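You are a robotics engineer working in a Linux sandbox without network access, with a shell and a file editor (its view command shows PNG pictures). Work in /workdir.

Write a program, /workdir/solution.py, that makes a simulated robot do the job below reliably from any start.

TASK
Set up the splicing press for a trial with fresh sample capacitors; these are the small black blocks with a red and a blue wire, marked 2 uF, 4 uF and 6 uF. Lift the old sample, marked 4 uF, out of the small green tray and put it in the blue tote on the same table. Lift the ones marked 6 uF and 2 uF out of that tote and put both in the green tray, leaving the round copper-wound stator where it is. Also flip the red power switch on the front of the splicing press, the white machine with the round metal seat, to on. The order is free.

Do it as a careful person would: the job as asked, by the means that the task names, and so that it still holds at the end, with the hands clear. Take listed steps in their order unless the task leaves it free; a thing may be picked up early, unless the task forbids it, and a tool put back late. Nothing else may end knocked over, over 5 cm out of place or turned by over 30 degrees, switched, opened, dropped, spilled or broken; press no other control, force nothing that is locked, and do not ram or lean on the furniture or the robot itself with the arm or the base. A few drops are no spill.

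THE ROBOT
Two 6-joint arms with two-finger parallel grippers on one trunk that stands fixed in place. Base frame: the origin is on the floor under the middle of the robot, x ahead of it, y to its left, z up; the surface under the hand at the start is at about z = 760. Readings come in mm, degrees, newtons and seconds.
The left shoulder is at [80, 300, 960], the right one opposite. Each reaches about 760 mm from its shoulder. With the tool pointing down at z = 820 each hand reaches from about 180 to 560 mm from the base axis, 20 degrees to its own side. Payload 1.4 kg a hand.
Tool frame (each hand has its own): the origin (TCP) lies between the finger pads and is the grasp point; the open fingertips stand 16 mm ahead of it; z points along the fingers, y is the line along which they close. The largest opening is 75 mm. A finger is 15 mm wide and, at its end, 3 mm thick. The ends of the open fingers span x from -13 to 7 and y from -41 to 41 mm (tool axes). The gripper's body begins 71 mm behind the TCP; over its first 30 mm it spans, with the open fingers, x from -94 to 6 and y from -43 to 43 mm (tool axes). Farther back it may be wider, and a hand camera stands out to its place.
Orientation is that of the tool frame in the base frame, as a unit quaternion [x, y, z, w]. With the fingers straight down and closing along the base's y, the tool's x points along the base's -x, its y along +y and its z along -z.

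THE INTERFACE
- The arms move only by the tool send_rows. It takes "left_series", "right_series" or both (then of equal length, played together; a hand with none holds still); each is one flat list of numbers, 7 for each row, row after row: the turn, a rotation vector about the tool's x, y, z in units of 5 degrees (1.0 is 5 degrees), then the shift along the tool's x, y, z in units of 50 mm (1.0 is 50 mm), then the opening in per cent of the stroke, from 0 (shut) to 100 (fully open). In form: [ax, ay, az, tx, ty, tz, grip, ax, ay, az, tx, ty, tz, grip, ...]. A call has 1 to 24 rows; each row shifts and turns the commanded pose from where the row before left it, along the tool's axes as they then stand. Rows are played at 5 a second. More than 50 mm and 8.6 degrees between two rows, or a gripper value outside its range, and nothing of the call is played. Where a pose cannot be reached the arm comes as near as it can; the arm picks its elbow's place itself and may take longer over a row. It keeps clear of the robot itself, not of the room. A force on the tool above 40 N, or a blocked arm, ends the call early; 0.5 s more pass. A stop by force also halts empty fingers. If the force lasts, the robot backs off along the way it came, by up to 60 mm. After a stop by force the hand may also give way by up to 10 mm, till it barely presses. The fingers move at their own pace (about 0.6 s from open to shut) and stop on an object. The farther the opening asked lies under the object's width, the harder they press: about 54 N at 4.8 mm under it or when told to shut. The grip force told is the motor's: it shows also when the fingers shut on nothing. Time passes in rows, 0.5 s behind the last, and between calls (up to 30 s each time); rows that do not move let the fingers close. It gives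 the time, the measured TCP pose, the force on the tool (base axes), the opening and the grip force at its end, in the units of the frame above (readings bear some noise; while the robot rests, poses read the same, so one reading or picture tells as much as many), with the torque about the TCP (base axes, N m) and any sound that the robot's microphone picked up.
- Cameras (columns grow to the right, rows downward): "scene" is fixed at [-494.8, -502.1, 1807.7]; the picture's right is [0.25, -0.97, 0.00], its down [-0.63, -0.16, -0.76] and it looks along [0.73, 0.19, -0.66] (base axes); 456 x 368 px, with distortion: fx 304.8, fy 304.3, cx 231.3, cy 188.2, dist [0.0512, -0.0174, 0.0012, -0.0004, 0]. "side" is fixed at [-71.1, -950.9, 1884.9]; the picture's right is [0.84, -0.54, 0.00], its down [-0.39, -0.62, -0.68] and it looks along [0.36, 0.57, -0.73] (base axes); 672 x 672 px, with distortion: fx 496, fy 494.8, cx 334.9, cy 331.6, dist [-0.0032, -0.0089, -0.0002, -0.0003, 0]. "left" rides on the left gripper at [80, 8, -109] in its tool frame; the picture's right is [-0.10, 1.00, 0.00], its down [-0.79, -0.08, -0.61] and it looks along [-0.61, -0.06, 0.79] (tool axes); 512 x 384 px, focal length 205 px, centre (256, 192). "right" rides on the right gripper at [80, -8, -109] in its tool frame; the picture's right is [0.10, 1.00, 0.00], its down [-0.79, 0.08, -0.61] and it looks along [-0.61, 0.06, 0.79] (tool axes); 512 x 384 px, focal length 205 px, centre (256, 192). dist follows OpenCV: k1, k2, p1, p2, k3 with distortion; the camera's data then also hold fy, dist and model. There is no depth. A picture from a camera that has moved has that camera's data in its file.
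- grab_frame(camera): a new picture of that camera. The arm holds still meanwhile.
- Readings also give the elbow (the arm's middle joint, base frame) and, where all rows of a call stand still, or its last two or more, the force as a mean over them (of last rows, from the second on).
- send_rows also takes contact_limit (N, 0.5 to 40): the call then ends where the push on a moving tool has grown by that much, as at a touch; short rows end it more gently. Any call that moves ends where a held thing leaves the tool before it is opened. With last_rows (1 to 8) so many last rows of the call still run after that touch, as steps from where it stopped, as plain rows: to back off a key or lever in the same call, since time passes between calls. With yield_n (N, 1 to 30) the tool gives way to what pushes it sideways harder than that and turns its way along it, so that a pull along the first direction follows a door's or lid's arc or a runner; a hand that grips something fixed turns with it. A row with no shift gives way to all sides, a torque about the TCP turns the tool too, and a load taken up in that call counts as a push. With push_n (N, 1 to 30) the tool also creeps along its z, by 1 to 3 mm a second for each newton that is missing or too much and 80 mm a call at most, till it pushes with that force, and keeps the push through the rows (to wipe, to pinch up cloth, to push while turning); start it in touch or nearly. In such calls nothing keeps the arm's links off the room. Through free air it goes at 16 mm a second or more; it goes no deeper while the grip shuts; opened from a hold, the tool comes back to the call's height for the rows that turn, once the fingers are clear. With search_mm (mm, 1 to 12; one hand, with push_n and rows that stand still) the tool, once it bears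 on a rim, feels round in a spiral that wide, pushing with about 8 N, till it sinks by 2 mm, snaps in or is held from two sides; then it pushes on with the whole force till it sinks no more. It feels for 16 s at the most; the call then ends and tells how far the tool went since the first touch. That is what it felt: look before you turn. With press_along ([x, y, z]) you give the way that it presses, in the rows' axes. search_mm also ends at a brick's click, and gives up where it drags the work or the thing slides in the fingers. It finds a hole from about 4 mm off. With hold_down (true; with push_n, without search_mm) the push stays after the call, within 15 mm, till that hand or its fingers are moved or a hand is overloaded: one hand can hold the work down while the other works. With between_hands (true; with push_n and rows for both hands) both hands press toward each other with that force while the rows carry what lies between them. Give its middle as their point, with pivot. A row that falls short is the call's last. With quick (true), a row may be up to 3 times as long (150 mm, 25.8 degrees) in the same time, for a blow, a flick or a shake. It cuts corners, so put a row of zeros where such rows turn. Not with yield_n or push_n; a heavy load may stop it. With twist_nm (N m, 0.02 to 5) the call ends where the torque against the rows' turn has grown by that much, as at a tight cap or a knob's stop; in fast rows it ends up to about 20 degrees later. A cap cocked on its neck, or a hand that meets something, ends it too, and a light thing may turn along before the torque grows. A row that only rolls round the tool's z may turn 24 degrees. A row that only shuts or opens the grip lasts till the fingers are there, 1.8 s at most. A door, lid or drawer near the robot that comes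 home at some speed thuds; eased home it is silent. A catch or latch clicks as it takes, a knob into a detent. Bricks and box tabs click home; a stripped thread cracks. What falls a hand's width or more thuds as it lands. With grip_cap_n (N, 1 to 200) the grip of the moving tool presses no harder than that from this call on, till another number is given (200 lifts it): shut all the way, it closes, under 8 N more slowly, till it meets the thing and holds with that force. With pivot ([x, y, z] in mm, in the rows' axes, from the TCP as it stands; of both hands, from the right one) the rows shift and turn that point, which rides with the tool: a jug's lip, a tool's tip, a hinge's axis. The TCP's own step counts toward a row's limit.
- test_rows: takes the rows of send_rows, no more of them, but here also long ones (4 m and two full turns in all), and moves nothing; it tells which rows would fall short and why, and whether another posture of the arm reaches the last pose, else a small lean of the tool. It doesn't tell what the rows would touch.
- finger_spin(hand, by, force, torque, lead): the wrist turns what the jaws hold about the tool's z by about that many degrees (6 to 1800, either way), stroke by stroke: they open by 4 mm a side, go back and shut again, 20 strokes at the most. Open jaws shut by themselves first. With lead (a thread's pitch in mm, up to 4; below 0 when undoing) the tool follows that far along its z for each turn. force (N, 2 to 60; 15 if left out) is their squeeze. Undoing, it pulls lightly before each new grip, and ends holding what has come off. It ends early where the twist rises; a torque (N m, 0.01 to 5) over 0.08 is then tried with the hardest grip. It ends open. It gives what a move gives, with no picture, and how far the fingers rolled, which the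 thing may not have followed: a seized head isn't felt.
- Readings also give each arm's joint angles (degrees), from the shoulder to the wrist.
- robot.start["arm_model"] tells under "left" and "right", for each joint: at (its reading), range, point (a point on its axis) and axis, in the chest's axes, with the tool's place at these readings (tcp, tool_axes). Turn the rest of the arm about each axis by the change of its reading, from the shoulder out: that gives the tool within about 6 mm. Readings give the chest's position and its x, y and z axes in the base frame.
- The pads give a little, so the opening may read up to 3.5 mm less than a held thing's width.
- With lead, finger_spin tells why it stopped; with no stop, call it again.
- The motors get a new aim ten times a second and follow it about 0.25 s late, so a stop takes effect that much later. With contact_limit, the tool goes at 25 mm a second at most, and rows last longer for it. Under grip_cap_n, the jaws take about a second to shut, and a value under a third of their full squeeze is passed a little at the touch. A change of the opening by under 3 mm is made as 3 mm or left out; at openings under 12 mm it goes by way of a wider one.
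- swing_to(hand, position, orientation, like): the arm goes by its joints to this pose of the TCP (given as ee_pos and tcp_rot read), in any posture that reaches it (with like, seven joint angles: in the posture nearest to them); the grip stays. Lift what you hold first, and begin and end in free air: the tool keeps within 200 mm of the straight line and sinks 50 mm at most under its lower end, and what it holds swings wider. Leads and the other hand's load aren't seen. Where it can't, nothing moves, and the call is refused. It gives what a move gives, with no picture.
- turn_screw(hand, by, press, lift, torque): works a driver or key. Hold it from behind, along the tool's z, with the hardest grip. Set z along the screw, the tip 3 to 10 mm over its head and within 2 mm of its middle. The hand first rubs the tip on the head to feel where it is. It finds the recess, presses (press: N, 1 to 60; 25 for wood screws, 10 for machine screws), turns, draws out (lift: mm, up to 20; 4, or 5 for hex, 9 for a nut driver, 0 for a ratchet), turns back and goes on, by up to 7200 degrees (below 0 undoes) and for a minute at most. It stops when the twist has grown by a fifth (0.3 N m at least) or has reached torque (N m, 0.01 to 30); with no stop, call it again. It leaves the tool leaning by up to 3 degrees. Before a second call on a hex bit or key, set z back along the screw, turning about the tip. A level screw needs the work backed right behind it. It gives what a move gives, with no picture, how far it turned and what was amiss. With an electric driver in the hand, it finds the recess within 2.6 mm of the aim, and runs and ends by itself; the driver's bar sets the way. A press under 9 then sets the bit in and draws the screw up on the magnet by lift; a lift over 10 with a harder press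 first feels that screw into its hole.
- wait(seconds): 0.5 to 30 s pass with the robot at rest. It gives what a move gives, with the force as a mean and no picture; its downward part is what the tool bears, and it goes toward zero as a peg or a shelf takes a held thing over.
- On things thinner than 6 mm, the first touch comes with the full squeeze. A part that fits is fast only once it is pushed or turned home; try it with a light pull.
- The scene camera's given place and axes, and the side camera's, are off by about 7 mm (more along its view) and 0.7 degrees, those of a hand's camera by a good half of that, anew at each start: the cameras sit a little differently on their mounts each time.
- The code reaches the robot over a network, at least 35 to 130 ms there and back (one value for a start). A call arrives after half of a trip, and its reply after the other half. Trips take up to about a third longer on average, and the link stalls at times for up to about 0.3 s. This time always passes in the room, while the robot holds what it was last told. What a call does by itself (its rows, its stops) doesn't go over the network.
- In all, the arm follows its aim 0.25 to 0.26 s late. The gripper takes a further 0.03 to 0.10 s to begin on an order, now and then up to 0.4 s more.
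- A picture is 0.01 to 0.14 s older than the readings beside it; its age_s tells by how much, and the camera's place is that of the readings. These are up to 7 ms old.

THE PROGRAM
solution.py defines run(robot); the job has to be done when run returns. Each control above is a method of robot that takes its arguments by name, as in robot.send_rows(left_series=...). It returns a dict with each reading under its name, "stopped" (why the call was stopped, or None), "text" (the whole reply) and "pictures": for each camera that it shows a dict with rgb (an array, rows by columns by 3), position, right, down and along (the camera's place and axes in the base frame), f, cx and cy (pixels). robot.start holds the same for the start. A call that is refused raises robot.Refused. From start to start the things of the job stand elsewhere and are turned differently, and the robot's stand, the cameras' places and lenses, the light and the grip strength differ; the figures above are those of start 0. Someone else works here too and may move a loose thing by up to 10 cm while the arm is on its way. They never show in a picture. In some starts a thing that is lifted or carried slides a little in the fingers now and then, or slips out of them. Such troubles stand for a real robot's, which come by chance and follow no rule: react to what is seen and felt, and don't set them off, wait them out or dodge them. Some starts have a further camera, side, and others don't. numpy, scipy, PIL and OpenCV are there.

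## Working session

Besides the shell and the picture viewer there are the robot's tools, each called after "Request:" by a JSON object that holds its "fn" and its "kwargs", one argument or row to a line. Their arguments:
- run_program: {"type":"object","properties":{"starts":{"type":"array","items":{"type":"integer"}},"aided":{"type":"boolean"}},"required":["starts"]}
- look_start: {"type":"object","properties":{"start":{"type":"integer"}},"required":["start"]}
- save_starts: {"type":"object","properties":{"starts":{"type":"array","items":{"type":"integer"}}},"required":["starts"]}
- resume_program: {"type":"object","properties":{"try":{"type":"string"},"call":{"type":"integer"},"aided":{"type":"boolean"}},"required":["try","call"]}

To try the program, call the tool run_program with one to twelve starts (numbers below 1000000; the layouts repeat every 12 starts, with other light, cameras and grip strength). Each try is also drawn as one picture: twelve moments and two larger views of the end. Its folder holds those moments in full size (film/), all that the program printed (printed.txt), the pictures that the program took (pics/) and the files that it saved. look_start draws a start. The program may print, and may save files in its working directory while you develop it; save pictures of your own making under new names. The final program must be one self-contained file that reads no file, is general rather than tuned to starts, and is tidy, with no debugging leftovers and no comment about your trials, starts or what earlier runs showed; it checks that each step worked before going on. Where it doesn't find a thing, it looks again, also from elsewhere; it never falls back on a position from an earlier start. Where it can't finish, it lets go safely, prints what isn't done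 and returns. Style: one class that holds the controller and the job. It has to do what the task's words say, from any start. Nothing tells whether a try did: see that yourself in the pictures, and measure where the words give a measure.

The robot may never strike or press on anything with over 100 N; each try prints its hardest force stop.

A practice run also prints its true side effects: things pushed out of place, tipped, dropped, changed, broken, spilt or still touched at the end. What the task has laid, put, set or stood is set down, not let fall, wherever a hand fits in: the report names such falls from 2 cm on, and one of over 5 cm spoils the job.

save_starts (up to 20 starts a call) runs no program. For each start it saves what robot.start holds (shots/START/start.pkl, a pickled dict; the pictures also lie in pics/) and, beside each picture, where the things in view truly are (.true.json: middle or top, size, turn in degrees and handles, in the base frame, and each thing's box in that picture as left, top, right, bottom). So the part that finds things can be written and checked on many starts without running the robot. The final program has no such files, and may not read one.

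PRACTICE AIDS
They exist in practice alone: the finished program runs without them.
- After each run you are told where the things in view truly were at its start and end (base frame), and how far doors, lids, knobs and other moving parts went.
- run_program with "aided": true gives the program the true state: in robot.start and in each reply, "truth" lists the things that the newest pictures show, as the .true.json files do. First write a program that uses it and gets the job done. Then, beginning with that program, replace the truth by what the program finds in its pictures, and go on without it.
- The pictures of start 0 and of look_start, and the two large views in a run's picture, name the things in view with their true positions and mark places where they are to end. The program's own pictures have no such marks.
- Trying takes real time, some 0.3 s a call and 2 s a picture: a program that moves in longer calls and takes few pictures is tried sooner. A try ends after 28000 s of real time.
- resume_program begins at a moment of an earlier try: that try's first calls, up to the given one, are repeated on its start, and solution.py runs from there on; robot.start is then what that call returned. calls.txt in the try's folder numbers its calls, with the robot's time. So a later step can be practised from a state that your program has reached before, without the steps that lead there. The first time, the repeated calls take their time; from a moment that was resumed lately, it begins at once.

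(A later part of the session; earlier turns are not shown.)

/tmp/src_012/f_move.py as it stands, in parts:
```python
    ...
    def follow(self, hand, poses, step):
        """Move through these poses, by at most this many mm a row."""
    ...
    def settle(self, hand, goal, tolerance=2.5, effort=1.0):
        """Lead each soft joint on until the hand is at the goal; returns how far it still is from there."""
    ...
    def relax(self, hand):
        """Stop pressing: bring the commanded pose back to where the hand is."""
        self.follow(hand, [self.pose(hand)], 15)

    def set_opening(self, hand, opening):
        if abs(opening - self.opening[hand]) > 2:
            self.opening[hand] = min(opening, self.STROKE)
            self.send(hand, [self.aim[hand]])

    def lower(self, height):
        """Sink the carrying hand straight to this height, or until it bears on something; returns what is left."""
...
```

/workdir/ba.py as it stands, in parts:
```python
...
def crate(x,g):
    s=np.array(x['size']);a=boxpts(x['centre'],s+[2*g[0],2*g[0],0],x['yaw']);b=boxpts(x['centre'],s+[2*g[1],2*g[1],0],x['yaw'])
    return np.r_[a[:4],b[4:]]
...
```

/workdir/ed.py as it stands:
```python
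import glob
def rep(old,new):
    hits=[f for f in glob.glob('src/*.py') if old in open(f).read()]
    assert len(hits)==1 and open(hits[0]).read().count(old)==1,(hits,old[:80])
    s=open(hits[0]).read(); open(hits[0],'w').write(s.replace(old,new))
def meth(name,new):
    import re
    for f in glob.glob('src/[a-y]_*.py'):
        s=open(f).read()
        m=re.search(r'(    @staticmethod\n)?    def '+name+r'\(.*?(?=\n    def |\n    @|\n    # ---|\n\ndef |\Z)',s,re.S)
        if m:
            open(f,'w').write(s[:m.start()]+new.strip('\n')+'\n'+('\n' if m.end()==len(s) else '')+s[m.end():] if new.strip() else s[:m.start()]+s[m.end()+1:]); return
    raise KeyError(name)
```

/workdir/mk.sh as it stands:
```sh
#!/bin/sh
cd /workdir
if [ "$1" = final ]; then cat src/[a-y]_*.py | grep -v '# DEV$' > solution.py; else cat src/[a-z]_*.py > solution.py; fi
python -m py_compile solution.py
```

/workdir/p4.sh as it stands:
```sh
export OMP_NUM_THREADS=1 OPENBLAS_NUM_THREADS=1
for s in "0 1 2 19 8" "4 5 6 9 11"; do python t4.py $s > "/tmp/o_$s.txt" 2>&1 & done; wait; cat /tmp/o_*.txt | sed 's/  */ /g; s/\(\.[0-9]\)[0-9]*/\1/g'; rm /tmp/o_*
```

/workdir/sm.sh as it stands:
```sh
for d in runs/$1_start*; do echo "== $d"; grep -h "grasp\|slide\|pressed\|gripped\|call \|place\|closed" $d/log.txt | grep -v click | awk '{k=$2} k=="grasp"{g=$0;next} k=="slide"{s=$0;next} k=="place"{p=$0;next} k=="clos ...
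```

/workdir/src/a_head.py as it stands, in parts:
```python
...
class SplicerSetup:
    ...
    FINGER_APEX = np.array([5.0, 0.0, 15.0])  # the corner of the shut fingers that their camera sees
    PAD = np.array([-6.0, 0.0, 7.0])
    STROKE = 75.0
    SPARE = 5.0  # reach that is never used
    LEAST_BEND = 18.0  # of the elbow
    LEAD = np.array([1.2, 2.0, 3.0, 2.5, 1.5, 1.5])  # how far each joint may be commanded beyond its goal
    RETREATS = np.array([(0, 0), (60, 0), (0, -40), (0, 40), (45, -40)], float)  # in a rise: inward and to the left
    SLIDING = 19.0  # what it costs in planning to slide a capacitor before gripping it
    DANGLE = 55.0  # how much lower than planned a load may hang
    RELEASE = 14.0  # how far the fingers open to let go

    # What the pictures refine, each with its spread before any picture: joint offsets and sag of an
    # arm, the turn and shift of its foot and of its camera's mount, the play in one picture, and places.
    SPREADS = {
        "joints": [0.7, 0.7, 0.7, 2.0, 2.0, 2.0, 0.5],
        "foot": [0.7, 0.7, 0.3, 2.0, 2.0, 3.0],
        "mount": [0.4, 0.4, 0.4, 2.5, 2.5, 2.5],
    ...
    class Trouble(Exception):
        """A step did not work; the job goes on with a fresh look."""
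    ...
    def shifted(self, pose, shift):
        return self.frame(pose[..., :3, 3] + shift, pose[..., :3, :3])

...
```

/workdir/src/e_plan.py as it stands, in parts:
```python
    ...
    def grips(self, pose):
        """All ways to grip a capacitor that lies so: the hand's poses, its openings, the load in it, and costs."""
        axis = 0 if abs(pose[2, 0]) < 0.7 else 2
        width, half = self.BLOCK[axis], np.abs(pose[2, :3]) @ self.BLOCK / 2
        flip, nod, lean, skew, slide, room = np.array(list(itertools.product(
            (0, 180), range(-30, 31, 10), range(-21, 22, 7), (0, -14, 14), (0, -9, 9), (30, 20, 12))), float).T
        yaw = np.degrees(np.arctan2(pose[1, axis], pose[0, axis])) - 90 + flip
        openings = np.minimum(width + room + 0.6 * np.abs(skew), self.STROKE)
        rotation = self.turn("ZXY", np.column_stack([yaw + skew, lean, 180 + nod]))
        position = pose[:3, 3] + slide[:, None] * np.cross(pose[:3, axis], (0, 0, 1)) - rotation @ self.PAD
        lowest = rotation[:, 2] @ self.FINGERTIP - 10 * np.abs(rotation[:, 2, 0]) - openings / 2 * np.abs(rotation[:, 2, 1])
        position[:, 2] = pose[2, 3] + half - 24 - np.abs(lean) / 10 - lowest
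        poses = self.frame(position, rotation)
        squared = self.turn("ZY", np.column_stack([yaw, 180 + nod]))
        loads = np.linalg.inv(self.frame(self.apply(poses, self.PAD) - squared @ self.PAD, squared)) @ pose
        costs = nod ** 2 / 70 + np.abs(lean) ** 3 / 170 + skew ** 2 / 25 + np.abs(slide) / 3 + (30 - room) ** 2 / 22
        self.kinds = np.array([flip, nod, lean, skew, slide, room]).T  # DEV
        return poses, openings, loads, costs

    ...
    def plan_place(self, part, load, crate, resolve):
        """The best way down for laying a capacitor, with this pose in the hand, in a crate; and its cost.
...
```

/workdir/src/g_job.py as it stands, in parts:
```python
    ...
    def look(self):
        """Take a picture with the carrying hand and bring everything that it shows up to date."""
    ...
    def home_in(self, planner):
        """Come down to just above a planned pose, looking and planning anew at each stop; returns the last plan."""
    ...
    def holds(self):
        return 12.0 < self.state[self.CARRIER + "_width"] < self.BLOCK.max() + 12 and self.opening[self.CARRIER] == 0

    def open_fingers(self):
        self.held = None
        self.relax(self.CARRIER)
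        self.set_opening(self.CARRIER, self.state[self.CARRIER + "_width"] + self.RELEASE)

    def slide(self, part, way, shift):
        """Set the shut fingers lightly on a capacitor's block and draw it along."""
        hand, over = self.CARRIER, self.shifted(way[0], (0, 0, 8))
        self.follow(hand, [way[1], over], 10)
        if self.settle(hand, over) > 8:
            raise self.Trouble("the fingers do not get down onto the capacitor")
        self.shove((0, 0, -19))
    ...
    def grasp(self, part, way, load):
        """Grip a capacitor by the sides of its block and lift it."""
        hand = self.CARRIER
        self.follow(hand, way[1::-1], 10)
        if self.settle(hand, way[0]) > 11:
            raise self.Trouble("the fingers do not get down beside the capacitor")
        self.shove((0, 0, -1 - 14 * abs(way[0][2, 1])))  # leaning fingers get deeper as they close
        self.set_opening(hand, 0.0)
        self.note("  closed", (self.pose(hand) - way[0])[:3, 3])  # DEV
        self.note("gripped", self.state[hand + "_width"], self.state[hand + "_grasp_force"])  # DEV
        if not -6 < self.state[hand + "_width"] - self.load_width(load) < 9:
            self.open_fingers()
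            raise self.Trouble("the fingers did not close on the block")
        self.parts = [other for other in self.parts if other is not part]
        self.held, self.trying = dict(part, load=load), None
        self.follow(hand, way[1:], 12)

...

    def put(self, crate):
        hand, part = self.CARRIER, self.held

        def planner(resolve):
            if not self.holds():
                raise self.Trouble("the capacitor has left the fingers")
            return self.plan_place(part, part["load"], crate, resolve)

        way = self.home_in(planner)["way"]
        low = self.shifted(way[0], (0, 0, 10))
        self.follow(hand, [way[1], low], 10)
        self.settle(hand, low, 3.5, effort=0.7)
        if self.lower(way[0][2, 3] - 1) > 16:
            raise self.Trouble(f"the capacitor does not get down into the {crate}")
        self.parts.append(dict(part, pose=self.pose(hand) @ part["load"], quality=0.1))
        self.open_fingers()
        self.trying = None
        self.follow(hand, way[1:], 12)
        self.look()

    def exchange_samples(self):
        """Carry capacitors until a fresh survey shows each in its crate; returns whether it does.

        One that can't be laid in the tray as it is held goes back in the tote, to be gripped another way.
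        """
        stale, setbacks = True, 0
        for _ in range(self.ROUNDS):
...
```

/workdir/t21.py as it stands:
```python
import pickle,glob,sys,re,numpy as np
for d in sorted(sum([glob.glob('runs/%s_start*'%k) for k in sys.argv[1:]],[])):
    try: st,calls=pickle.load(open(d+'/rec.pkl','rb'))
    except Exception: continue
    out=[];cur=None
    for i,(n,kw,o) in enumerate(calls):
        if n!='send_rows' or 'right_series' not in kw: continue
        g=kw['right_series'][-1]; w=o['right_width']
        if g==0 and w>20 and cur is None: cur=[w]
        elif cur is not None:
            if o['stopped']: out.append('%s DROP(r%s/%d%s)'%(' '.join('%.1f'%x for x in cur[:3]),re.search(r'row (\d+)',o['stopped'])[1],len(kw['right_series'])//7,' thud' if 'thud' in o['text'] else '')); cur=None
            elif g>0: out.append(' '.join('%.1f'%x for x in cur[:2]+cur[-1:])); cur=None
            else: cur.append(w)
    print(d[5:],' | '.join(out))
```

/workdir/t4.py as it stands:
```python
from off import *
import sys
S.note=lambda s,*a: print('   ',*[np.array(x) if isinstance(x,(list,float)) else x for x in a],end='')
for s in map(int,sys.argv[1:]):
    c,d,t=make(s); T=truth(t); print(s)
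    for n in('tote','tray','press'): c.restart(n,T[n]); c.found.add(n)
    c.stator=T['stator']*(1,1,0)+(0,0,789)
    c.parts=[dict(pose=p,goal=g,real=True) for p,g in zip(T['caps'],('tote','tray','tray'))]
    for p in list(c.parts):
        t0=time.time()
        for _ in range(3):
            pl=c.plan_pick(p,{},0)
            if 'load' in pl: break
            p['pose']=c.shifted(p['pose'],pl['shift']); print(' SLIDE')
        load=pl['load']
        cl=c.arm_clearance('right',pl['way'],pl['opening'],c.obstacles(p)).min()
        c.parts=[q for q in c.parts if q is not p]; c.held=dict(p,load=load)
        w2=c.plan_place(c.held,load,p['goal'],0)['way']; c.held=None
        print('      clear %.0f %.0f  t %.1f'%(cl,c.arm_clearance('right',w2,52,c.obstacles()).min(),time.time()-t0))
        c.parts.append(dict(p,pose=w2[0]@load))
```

```bash
cd /workdir && sh sm.sh 013 | grep -v "place\|slide" | cut -c1-90 | sed -n '1,34p'; for d in runs/009* runs/01[123]*; do awk '$2=="lower"{l=$3;d=$4;next} l!=""{printf "%s%s ", l, (d>14?"*":""); l=""} END{printf "| "}' $d/log.txt | cut -c1-40 | tr '\n' ' '; done
```

```text
== runs/013_start300
 45.4 grasp 37.9 0.0 [180 -10 -7 14 9 30] [0 0] w 37.8 [ 0.3 -0.4 -1.5]
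 80.8 grasp 17.9 6.1 [ 0 -30 0 0 -9 30] [0 0] w 37.0 [ 0.4 -1.2 -0.1]
== runs/013_start301
 75.3 grasp 19.9 0.0 [180 0 7 0 -9 30] [-41.3 -28.1] w 37.5 [ 0.2 1.4 -4.2]
109.6 grasp 9.7 23.3 [ 0 -20 0 0 -9 30] [0 0] w 37.2 [ 0.1 -0.1 -1.7]
149.7 grasp 9.3 24.2 [ 0 -20 0 0 0 30] [0 0] w 37.2 [-0.2 1.1 -0.7]
== runs/013_start302
 42.9 grasp 23.0 0.0 [ 0 -10 0 0 0 30] [-10 2.6] w 37.3 [-1.5 0 -3 ]
 85.3 grasp 10.9 2.8 [ 0 -10 0 0 -9 30] [0 0] w 37.3 [-0.5 0.1 -1.8]
120.2 grasp 8.1 0.0 [ 0 -20 -7 0 0 30] [-8 8.1] w 38.9 [-0.8 -1.1 -1 ]
== runs/013_start304
 73.6 grasp 11.3 0.0 [ 0 -20 7 0 -9 30] [0 0] w 37.2 [-0.3 -0.5 -1.6]
 call 60 ['stopped in row 7 (right hand): the held thing left the tool; the commanded pose
 99.6 grasp 20.0 0.0 [ 0 -20 7 0 -9 30] [0 0] w 37.7 [-1.2 0.2 -2.1]
142.1 grasp 23.6 0.0 [ 0 -20 7 0 0 30] [0 0] w 37.8 [ 0.3 -0.1 -2.3]
 call 109 ['stopped in row 7 (right hand): the held thing left the tool; the commanded pos
169.6 grasp 9.6 0.0 [ 0 -20 -7 0 0 30] [-13 17.3] w 38.0 [-0.1 -0.9 -1 ]
203.9 grasp 6.2 0.0 [ 0 -20 0 0 0 30] [0 0] w 37.1 [ 0.2 0.5 -1.8]
== runs/013_start305
 43.8 grasp 15.5 0.0 [ 0 -20 0 0 0 30] [-11.2 -38.4] w 37.2 [ 1.7 -1.3 0.4]
== runs/013_start306
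 79.8 grasp 9.6 0.4 [ 0 -20 0 0 -9 30] [0 0] w 37.2 [2 1.3 0.7]
118.0 grasp 14.0 0.0 [ 0 -20 -7 0 -9 30] [-7.4 5.9] w 38.9 [ 1.9 -1.9 1.2]
 call 91 ['stopped in row 7 (right hand): the held thing left the tool; the commanded pose
146.2 grasp 11.6 0.0 [ 0 -20 -7 0 0 30] [-6.9 5.6] w 38.2 [ 1.5 0.7 -0.5]
 call 113 ['stopped in row 13 (right hand): the held thing left the tool; the commanded po
176.9 grasp 51.7 0.0 [ 0 -30 -7 -14 -9 20] [0 0] w 38.2 [-0 -1.2 0 ]
213.6 grasp 9.7 0.0 [ 0 -20 0 0 0 30] [-2.7 4.6] w 37.2 [ 0.1 -0.6 -0.2]
== runs/013_start307
 76.3 grasp 23.4 0.0 [ 0 -30 0 0 -9 30] [-49.9 -33.7] w 37.2 [-1 1.3 -3.4]
121.7 grasp 20.8 4.7 [ 0 -30 7 0 -9 30] [0 0] w 37.4 [ 0.7 -0.6 -1.4]
159.4 grasp 18.7 0.0 [ 0 -30 -7 0 -9 30] [-1.2 1.7] w 37.6 [ 0.2 -0.6 -3.1]
== runs/013_start308
-0.9 -0.9 6.2* |  0.1 -0.8 -0.1 -0.2 -1.6 |  0.7 -1.5 |  1.0 1.3* -1.7 |  -1.4 -0.7 |  0.4 -0.0 -1.5 |  -0.0 0.6 4.1* |  1.3 1.4 -0.9 |  |  0.8 -0.4 1.0 |  0.7 -1.1 -0.1 |  0.3 -1.3 -1.1 |  1.5 8.9* 8.1* |  -1.1 -0.3 -0.6 |  13.9* 0.6 0.1 |  1.1 0.2 0.4 |  -0.6 -0.4 -1.9 |  -0.4 3.1* 1.1 |  -0.1 -1.0 7.3* |  0.2 -0.3 6.6* |  1.0 -0.4 -0.6 |  2.1* 4.1* -0.9 |  -0.2 -1.4 -0.3 |  0.6 -1.5 -0.3 |  0.4 19.5* 18.8* 19.8* 19.6* 19.8* 19.8*  0.1 0.2 -0.6 |  -1.6 4.9* -0.1 |  -1.5 -1.5 18.8* 18.5* 18.9* 17.9* 18.8*  21.5* 20.5* 20.5* 20.3* 19.5* 19.9* 19.3 4.0* 1.1 -0.9 |  -2.1 -0.7 -1.6 |  5.1* -0.5 -0.3 |  -0.4 -1.9 6.1* |  0.7 0.3 -0.6 |  2.1* -0.0 2.4* |  0.9 0.0 -2.2 |  
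```

```bash
cd /workdir && cp -r src /tmp/src_013 && cat > e.py <<'E'
from ed import *
meth('open_fingers','''
    def open_fingers(self):
        hand = self.CARRIER
        if self.held:
            pose = self.pose(hand) @ self.held["load"]
            pose[2, 3] = self.held["pose"][2, 3]
            self.parts.append(dict(self.held, pose=pose, quality=0.1))
            self.held = None
        self.relax(hand)
        self.set_opening(hand, self.state[hand + "_width"] + self.RELEASE)
''')
meth('put','''
    def put(self, crate):
        """Set the held capacitor down in a crate.

        One that has slid down in the fingers touches early. A touch still higher up counts as the floor only if
        it comes at the same height as at the last spot.
        """
        hand, part = self.CARRIER, self.held

        def planner(resolve):
            if not self.holds():
                raise self.Trouble("the capacitor has left the fingers")
            return self.plan_place(part, part["load"], crate, resolve)

        way = self.home_in(planner)["way"]
        low = self.shifted(way[0], (0, 0, 10))
        self.follow(hand, [way[1], low], 10)
        self.settle(hand, low, 3.5, effort=0.7)
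        before, part["touch"] = part["touch"], self.lower(way[0][2, 3] - 1)
        if part["touch"] > self.DEPTH + 12 * (abs(part["touch"] - before) < 4):
            raise self.Trouble(f"the capacitor does not get down into the {crate}")
        self.open_fingers()
        self.trying = None
        self.follow(hand, way[1:], 12)
        self.look()
''')
rep('dict(part, load=load), None','dict(part, load=load, touch=0.0), None')
rep('half - 24 - np.abs','half - self.DEPTH - np.abs')
rep('''    DANGLE = 55.0''','''    DEPTH = 24.0  # how far the fingers reach down beside a block
    DANGLE = 55.0''')
E
python e.py && ./mk.sh && grep -c "part" runs/013_start305/log.txt && grep " part " runs/013_start305/log.txt | awk '{gsub(/\[/," ");gsub(/\]/," "); printf "%d %d\n", $3/20, $4/20}' | sort | uniq -c; grep " part " runs/013_start304/log.txt | awk '$1>210{gsub(/\[/," ");gsub(/\]/," "); printf "%d %d\n", $3/20, $4/20}' | sort | uniq -c
```

```text
80
      2 11 -37
     11 13 -35
     22 13 -36
      1 16 -16
      5 25 -21
      5 5 -32
     33 7 -30
      1 8 -32
      1 12 -34
      1 13 -34
     28 14 -34
     21 27 -22
      4 28 -22
      1 29 -20
```

Request:
{"fn": "run_program", "kwargs": {
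  "starts": [300,304,305,309]
}}

```text
start 300: the program ran to its end; ended at 153 s after 116 calls; force stops 0; side effects: none; picture: runs/014_start300/film.png
truly, at the start (base frame, mm): box capacitor middle [447.0, -369.0, 777.0], turned 135.0 degrees; blue tote top [275.0, -622.0, 764.0], turned 35.0 degrees; box capacitor middle [332.0, -611.0, 777.0], turned 29.0 degrees; green pass tray top [454.0, -355.0, 764.0], turned 135.0 degrees; box capacitor middle [199.0, -703.0, 777.0], turned 32.0 degrees; splicing press power switch middle [663.0, -76.0, 1238.0], turned to -0.0 degrees (shut 0.0, open 50.0); green pass tray middle [454.0, -355.0, 785.0], turned 135.0 degrees; unspliced stator middle [345.0, -512.0, 792.0], turned 35.0 degrees; crimping ram middle [674.0, -222.0, 1001.0], slid to -0.0 (shut 0.0, open 45.0); tote middle [275.0, -622.0, 815.0], turned 35.0 degrees; zero button middle [573.0, -177.0, 1245.0], slid to -0.0 (shut 0.0, open 4.0)
truly, at the end (base frame, mm): box capacitor middle [227.0, -597.0, 777.0], turned -130.0 degrees; blue tote top [275.0, -622.0, 764.0], turned 35.0 degrees; box capacitor middle [473.0, -376.0, 777.0], turned -16.0 degrees; green pass tray top [454.0, -355.0, 764.0], turned 135.0 degrees; box capacitor middle [422.0, -314.0, 777.0], turned -14.0 degrees; splicing press power switch middle [663.0, -76.0, 1252.0], turned to 50.0 degrees (shut 0.0, open 50.0); tote middle [275.0, -622.0, 815.0], turned 35.0 degrees; unspliced stator middle [345.0, -512.0, 792.0], turned 35.0 degrees; green pass tray middle [454.0, -355.0, 785.0], turned 135.0 degrees
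truly, parts that move: splicing press power switch turns from 0 (shut) to 50 (open) degrees: -0 at the start, -0 to 50 on the way, 50 at the end; crimping ram slides from 0 (shut) to 45 (open) mm: -0 at the start, -0 to -0 on the way, -0 at the end; zero button slides from 0 (shut) to 4 (open) mm: -0 at the start, -0 to -0 on the way, -0 at the end; splice button slides from 0 (shut) to 4 (open) mm: -0 at the start, -0 to -0 on the way, -0 at the end; stroke button slides from 0 (shut) to 4 (open) mm: -0 at the start, -0 to -0 on the way, -0 at the end; terminal press power switch turns from 0 (shut) to 50 (open) degrees: -0 at the start, -0 to -0 on the way, -0 at the end
Done: the samples are exchanged and the press is on.

start 304: the program ran to its end; ended at 158 s after 122 calls; force stops 0; side effects: none; picture: runs/014_start304/film.png
truly, at the start (base frame, mm): box capacitor middle [519.0, -442.0, 777.0], turned 135.0 degrees; blue tote top [285.0, -660.0, 764.0], turned 130.0 degrees; box capacitor middle [269.0, -604.0, 777.0], turned 124.0 degrees; green pass tray top [527.0, -428.0, 764.0], turned 135.0 degrees; box capacitor middle [374.0, -727.0, 777.0], turned 127.0 degrees; splicing press power switch middle [628.0, -41.0, 1238.0], turned to -0.0 degrees (shut 0.0, open 50.0); unspliced stator middle [169.0, -601.0, 792.0], turned 130.0 degrees; tote middle [285.0, -660.0, 815.0], turned 130.0 degrees; green pass tray middle [527.0, -428.0, 785.0], turned 135.0 degrees
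truly, at the end (base frame, mm): box capacitor middle [305.0, -679.0, 777.0], turned -50.0 degrees; blue tote top [285.0, -660.0, 764.0], turned 130.0 degrees; box capacitor middle [503.0, -407.0, 777.0], turned 135.0 degrees; green pass tray top [527.0, -428.0, 764.0], turned 135.0 degrees; box capacitor middle [551.0, -464.0, 777.0], turned 132.0 degrees; splicing press power switch middle [628.0, -41.0, 1252.0], turned to 50.0 degrees (shut 0.0, open 50.0); unspliced stator middle [169.0, -601.0, 792.0], turned 130.0 degrees; tote middle [285.0, -660.0, 815.0], turned 130.0 degrees
truly, parts that move: splicing press power switch turns from 0 (shut) to 50 (open) degrees: -0 at the start, -0 to 50 on the way, 50 at the end; splice button slides from 0 (shut) to 4 (open) mm: -0 at the start, -0 to -0 on the way, -0 at the end; zero button slides from 0 (shut) to 4 (open) mm: -0 at the start, -0 to -0 on the way, -0 at the end; crimping ram slides from 0 (shut) to 45 (open) mm: -0 at the start, -0 to -0 on the way, -0 at the end; stroke button slides from 0 (shut) to 4 (open) mm: -0 at the start, -0 to -0 on the way, -0 at the end; terminal press power switch turns from 0 (shut) to 50 (open) degrees: -0 at the start, -0 to -0 on the way, -0 at the end
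Done: the samples are exchanged and the press is on.

start 305: the program ran to its end; ended at 162 s after 116 calls; force stops 0; side effects: none; picture: runs/014_start305/film.png
truly, at the start (base frame, mm): box capacitor middle [492.0, -434.0, 777.0], turned 135.0 degrees; blue tote top [244.0, -668.0, 764.0], turned -41.0 degrees; box capacitor middle [268.0, -721.0, 777.0], turned -46.0 degrees; green pass tray top [500.0, -420.0, 764.0], turned 135.0 degrees; box capacitor middle [146.0, -616.0, 777.0], turned -44.0 degrees; splicing press power switch middle [628.0, -111.0, 1238.0], turned to -0.0 degrees (shut 0.0, open 50.0); tote middle [244.0, -668.0, 815.0], turned -41.0 degrees; unspliced stator middle [368.0, -708.0, 792.0], turned -41.0 degrees; green pass tray middle [500.0, -420.0, 785.0], turned 135.0 degrees
truly, at the end (base frame, mm): box capacitor middle [242.0, -632.0, 777.0], turned 141.0 degrees; blue tote top [244.0, -668.0, 764.0], turned -40.0 degrees; box capacitor middle [516.0, -445.0, 777.0], turned 134.0 degrees; green pass tray top [499.0, -420.0, 764.0], turned 135.0 degrees; box capacitor middle [468.0, -383.0, 777.0], turned -29.0 degrees; splicing press power switch middle [628.0, -111.0, 1252.0], turned to 50.0 degrees (shut 0.0, open 50.0); tote middle [244.0, -668.0, 815.0], turned -40.0 degrees; unspliced stator middle [368.0, -708.0, 792.0], turned -40.0 degrees
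truly, parts that move: splicing press power switch turns from 0 (shut) to 50 (open) degrees: -0 at the start, -0 to 50 on the way, 50 at the end; splice button slides from 0 (shut) to 4 (open) mm: -0 at the start, -0 to -0 on the way, -0 at the end; zero button slides from 0 (shut) to 4 (open) mm: -0 at the start, -0 to -0 on the way, -0 at the end; crimping ram slides from 0 (shut) to 45 (open) mm: -0 at the start, -0 to -0 on the way, -0 at the end; stroke button slides from 0 (shut) to 4 (open) mm: -0 at the start, -0 to -0 on the way, -0 at the end; terminal press power switch turns from 0 (shut) to 50 (open) degrees: -0 at the start, -0 to -0 on the way, -0 at the end
Done: the samples are exchanged and the press is on.

start 309: the program ran to its end; ended at 155 s after 118 calls; force stops 0; side effects: none; picture: runs/014_start309/film.png
truly, at the start (base frame, mm): box capacitor middle [570.0, -356.0, 777.0], turned 135.0 degrees; blue tote top [348.0, -629.0, 764.0], turned 48.0 degrees; box capacitor middle [401.0, -607.0, 777.0], turned 42.0 degrees; green pass tray top [577.0, -342.0, 764.0], turned 135.0 degrees; box capacitor middle [293.0, -726.0, 777.0], turned 45.0 degrees; splicing press power switch middle [698.0, -41.0, 1238.0], turned to -0.0 degrees (shut 0.0, open 50.0); tote middle [348.0, -629.0, 815.0], turned 48.0 degrees; unspliced stator middle [391.0, -507.0, 792.0], turned 48.0 degrees
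truly, at the end (base frame, mm): box capacitor middle [335.0, -647.0, 777.0], turned 32.0 degrees; blue tote top [348.0, -629.0, 764.0], turned 48.0 degrees; box capacitor middle [553.0, -323.0, 777.0], turned 134.0 degrees; green pass tray top [577.0, -342.0, 764.0], turned 135.0 degrees; box capacitor middle [604.0, -380.0, 777.0], turned 133.0 degrees; splicing press power switch middle [698.0, -41.0, 1252.0], turned to 50.0 degrees (shut 0.0, open 50.0); tote middle [348.0, -629.0, 815.0], turned 48.0 degrees; unspliced stator middle [391.0, -507.0, 792.0], turned 48.0 degrees
truly, parts that move: splicing press power switch turns from 0 (shut) to 50 (open) degrees: -0 at the start, -0 to 50 on the way, 50 at the end; zero button slides from 0 (shut) to 4 (open) mm: -0 at the start, -0 to -0 on the way, -0 at the end; splice button slides from 0 (shut) to 4 (open) mm: -0 at the start, -0 to -0 on the way, -0 at the end; crimping ram slides from 0 (shut) to 45 (open) mm: -0 at the start, -0 to -0 on the way, -0 at the end; stroke button slides from 0 (shut) to 4 (open) mm: -0 at the start, -0 to -0 on the way, -0 at the end; terminal press power switch turns from 0 (shut) to 50 (open) degrees: -0 at the start, -0 to -0 on the way, -0 at the end
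Done: the samples are exchanged and the press is on.
```

```bash
cd /workdir && python t21.py 014; cat > lw.sh <<'E'
for d in runs/$1_start*; do printf "%s: " ${d##*start}; awk '$2=="lower"{l=$3;d=$4;next} l!=""{printf "%s%s ", l, (d>14?"*":""); l=""} END{printf "| "}' $d/log.txt | cut -c1-50 | tr '\n' ' '; done; echo
E
sh lw.sh 014; grep " part \|view" runs/013_start305/log.txt | grep -B1 "\[ *3[23][0-9]\.\|\[ *5[01][0-9]\.\|\[ *1[01][0-9]\." | sed 's/{.*}//' | cut -c1-110| head -30
```

```text
014_start300 38.2 38.2 37.5 | 37.8 37.8 37.8 | 38.2 38.2 37.5
014_start304 37.2 37.2 37.1 | 37.2 37.2 37.2 | 37.4 37.1 37.1
014_start305 37.2 37.2 37.0 | 37.2 37.2 37.2 | 37.8 37.6 37.2
014_start309 37.1 37.1 37.1 | 37.1 37.1 37.1 | 37.4 37.4 37.4
300: 1.4 -1.1 -1.3 |  304: 1.6* -0.6 4.7* |  305: 15.8* 8.0* 0.9 |  309: -1.8 1.4 -1.1 |  
 34.0 view 26 right [ 265.7 -462.5 1060.9]  #6
 34.0      part [ 501.2 -431.6 776.7] yaw 128 up 1.0 m0.81 a0.81 s1.00 q2.21 MW None True
--
 34.0      part [ 154. -615.7 776.7] yaw -43 up 1.0 m0.74 a0.81 s1.00 q2.24 MW None True
 34.0      part [ 500.3 -434.2 776.7] yaw 133 up 1.0 m0.79 a0.83 s1.00 q2.17 MW None True
--
 34.0 view 26 right [ 312.8 -355.3 1063.1]  #8
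 34.0      part [ 504.6 -435.1 776.8] yaw 139 up 1.0 m0.82 a0.88 s1.00 q2.27 MW None True
 38.8 view 28 right [ 508. -456.8 920.2]  #9
 38.8      part [ 503.3 -433.5 776.4] yaw 136 up 1.0 m0.82 a0.90 s1.00 q2.50 MW 4 True
 38.8      part [ 328.5 -325.4 773.1] yaw -46 up 1.0 m0.69 a0.54 s0.58 q1.52 W None False
 43.8 view 32 right [ 512.9 -420.9 827.7]  #10
 43.8      part [ 503. -431.5 775.8] yaw 135 up 1.0 m0.80 a0.90 s1.00 q2.57 MW 4 True
--
 77.6 view 57 right [ 169.6 -535.4 1056.3]  #14
 77.6      part [ 119.4 -647.9 783. ] yaw 157 up 0.0 m0.85 a0.97 s0.67 q1.54  None True
--
102.3 view 75 right [ 170. -538.8 1056.3]  #19
102.3      part [ 118.2 -644.6 783. ] yaw 157 up 0.0 m0.82 a0.94 s0.69 q1.52  None True
--
135.7      part [ 239.5 -757.4 776.6] yaw 130 up 1.0 m0.82 a0.88 s0.67 q1.67  None True
135.7      part [ 115.6 -652.3 777. ] yaw 135 up 1.0 m0.65 a0.69 s0.33 q1.14  None True
--
197.4 view 147 right [ 168.5 -540.5 1055.5]  #39
197.4      part [ 116.5 -644.4 782.9] yaw 162 up 0.0 m0.84 a0.94 s0.67 q1.52  None True
--
202.3      part [ 275.3 -722.3 776.6] yaw -49 up 1.0 m0.76 a0.77 s1.00 q2.29 MW None True
202.3      part [ 114.9 -649.1 776.8] yaw 135 up 1.0 m0.79 a0.79 s0.58 q1.49  None True
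```

```bash
cd /workdir && cat > e.py <<'E'
from ed import *
rep('np.abs(lean) ** 3 / 170 + skew','lean ** 2 / 9 + skew')
E
sh p4.sh 2>&1 | cut -c1-150 > /tmp/a.txt; python e.py && ./mk.sh; sh p4.sh 2>&1 | cut -c1-150 > /tmp/b.txt; wc -l /tmp/a.txt; diff /tmp/a.txt /tmp/b.txt | head -50
```

```text
41 /tmp/a.txt
2,3c2,3
<  grasp 32.2 0.0 [180. -10. 0. 14. 9. 30.] [0. 0.] slide 0.0 17.8 [-6.5 24.1 0. ] [255. 0. -12. 0. 0.] place 15.1 [-28. 53.3] 285 0 [0. 0.] clear 16 11
<  grasp 20.5 4.2 [ 0. -30. 7. 0. -9. 30.] [0. 0.] place 48.5 [-30. 0.] 300 0 [0. 0.] clear 15 12 t 1.4
---
>  grasp 32.2 0.0 [180. -10. 0. 14. 9. 30.] [0. 0.] slide 0.0 21.3 [-6.5 24.1 0. ] [255. 0. -12. 0. 0.] place 15.1 [-28. 53.3] 285 0 [0. 0.] clear 16 11
>  grasp 23.9 4.2 [ 0. -30. 7. 0. -9. 30.] [0. 0.] place 48.5 [-30. 0.] 300 0 [0. 0.] clear 15 12 t 1.4
6,8c6,8
<  grasp 31.4 0.0 [180. 0. 7. 0. 9. 30.] [-55.8 -22.5] slide 1.2 23.3 [-6.5 24.1 0. ] [ 0. 0. -24. 0. 0.] place 4.2 [-28. 53.3] 270 0 [0. 0.] clear 10 1
<  grasp 8.7 23.3 [ 0. -20. 0. 0. -9. 30.] [0. 0.] place 86.7 [45. 0.] 45 12 [0. 0.] clear 20 10 t 1.8
<  grasp 7.4 22.5 [ 0. -20. 0. 0. 0. 30.] [0. 0.] place 42.5 [-30. 9.] 30 12 [-0.5 0.2] clear 15 9 t 1.9
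---
>  grasp 34.8 0.0 [180. 0. 7. 0. 9. 30.] [-55.8 -22.5] slide 1.2 23.3 [-6.5 24.1 0. ] [ 0. 0. -24. 0. 0.] place 4.2 [-28. 53.3] 270 0 [0. 0.] clear 10 1
>  grasp 8.7 23.3 [ 0. -20. 0. 0. -9. 30.] [0. 0.] place 86.7 [45. 0.] 45 12 [0. 0.] clear 20 10 t 1.5
>  grasp 7.4 22.5 [ 0. -20. 0. 0. 0. 30.] [0. 0.] place 42.5 [-30. 9.] 30 12 [-0.5 0.2] clear 15 9 t 1.8
12c12
<  grasp 7.7 0.0 [ 0. -20. -7. 0. 0. 30.] [-12.8 12.5] place 9.9 [45. 0.] 90 0 [0. 0.] clear 19 11 t 0.1
---
>  grasp 11.1 0.0 [ 0. -20. -7. 0. 0. 30.] [-12.8 12.5] place 9.9 [45. 0.] 90 0 [0. 0.] clear 19 11 t 0.1
15,16c15,16
<  grasp 20.0 10.7 [ 0. -30. 7. 0. -9. 30.] [0. 0.] place 61.4 [-30. 9.] 75 18 [-49.9 -33.7] clear 14 11 t 1.4
<  grasp 14.8 4.7 [ 0. -30. -7. 0. 0. 30.] [0. 0.] place 24.7 [45. 9.] 60 6 [-60. 0.4] clear 32 9 t 0.8
---
>  grasp 23.4 10.7 [ 0. -30. 7. 0. -9. 30.] [0. 0.] place 61.4 [-30. 9.] 75 18 [-49.9 -33.7] clear 14 11 t 1.5
>  grasp 18.6 1.7 [ 0. -30. 0. 0. -9. 30.] [-15.7 21.7] place 21.7 [45. 9.] 75 0 [-46.2 -38.6] clear 18 8 t 0.8
18,21c18,21
<  grasp 36.3 0.0 [180. -10. 0. 14. 0. 30.] [-29.1 -35.8] slide 0.0 18.9 [-6.5 24.1 0. ] [270. 0. -12. 0. 0.] place 8.9 [-28. 53.3] 90 0 [0. 0.] clear 1
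<  grasp 61.0 0.3 [180. -20. -7. 0. 9. 30.] [0. 0.] slide 1.2 8.6 [ 0. 42. 0.] [315. 0. 0. 0. 0.] SLIDE
<  grasp 3.5 0.0 [180. -10. -7. 0. 0. 30.] [0. 0.] place 32.9 [-30. 0.] 270 12 [0. 0.] clear 17 12 t 1.6
<  grasp 4.5 10.3 [180. 10. -7. 0. 0. 30.] [0. 0.] place 30.3 [45. 9.] 255 0 [-7.8 0.5] clear 15 7 t 0.3
---
>  grasp 36.3 0.0 [180. -10. 0. 14. 0. 30.] [-29.1 -35.8] slide 0.0 22.0 [ 0. 25. 0.] [270. 0. -12. 0. 0.] place 8.9 [-28. 53.3] 90 0 [0. 0.] clear 11 3
>  grasp 64.4 0.3 [180. -20. -7. 0. 9. 30.] [0. 0.] slide 1.2 8.6 [ 0. 42. 0.] [315. 0. 0. 0. 0.] SLIDE
>  grasp 4.4 1.3 [180. -10. 0. 0. 0. 30.] [0. 0.] place 42.7 [30. -0.] 270 6 [0. 0.] clear 14 11 t 1.5
>  grasp 9.8 4.1 [180. 10. -7. 0. 9. 30.] [0. 0.] place 24.1 [-45. -0.] 270 12 [-19.1 2.9] clear 18 11 t 0.3
24,25c24,25
<  grasp 7.6 0.0 [ 0. -20. 0. 0. 0. 30.] [0. 0.] place 33.4 [30. -0.] 90 6 [0. 0.] clear 16 10 t 0.3
<  grasp 7.7 0.0 [ 0. -20. -7. 0. 0. 30.] [-11. 14.8] place 7.2 [-45. 9.] 90 6 [-0. 0.] clear 18 15 t 0.1
---
>  grasp 7.6 0.0 [ 0. -20. 0. 0. 0. 30.] [0. 0.] place 33.4 [30. -0.] 90 6 [0. 0.] clear 16 10 t 0.2
>  grasp 11.1 0.0 [ 0. -20. -7. 0. 0. 30.] [-11. 14.8] place 7.2 [-45. 9.] 90 6 [-0. 0.] clear 18 15 t 0.1
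32c32
<  grasp 7.8 0.0 [ 0. -20. 0. 0. 0. 30.] [0. 0.] place 32.9 [-30. 0.] 90 12 [0. 0.] clear 16 12 t 0.3
---
>  grasp 7.8 0.0 [ 0. -20. 0. 0. 0. 30.] [0. 0.] place 32.9 [-30. 0.] 90 12 [0. 0.] clear 16 12 t 0.2
39c39
<  grasp 21.9 0.0 [ 0. -20. -7. 0. 0. 30.] [-3.6 0.8] place 11.7 [-28. 26.7] 270 6 [-7.7 8.6] clear 15 21 t 0.2
---
>  grasp 24.2 0.0 [ 0. -20. 0. 0. 0. 30.] [-29.9 7. ] place 11.7 [-28. 26.7] 270 6 [-7.9 8.8] clear 15 21 t 0.2
41c41,42
<  grasp 48.8 0.0 [ 0. -30. -14. -14. 0. 30.] [-22.6 21.7] slide 4.8 27.1 [-15.5 58. 0. ] [330. 0. -36. 0. 0.] place 7.3 [-45. -0.] 90 6 [-19.8 6. ] cle
```

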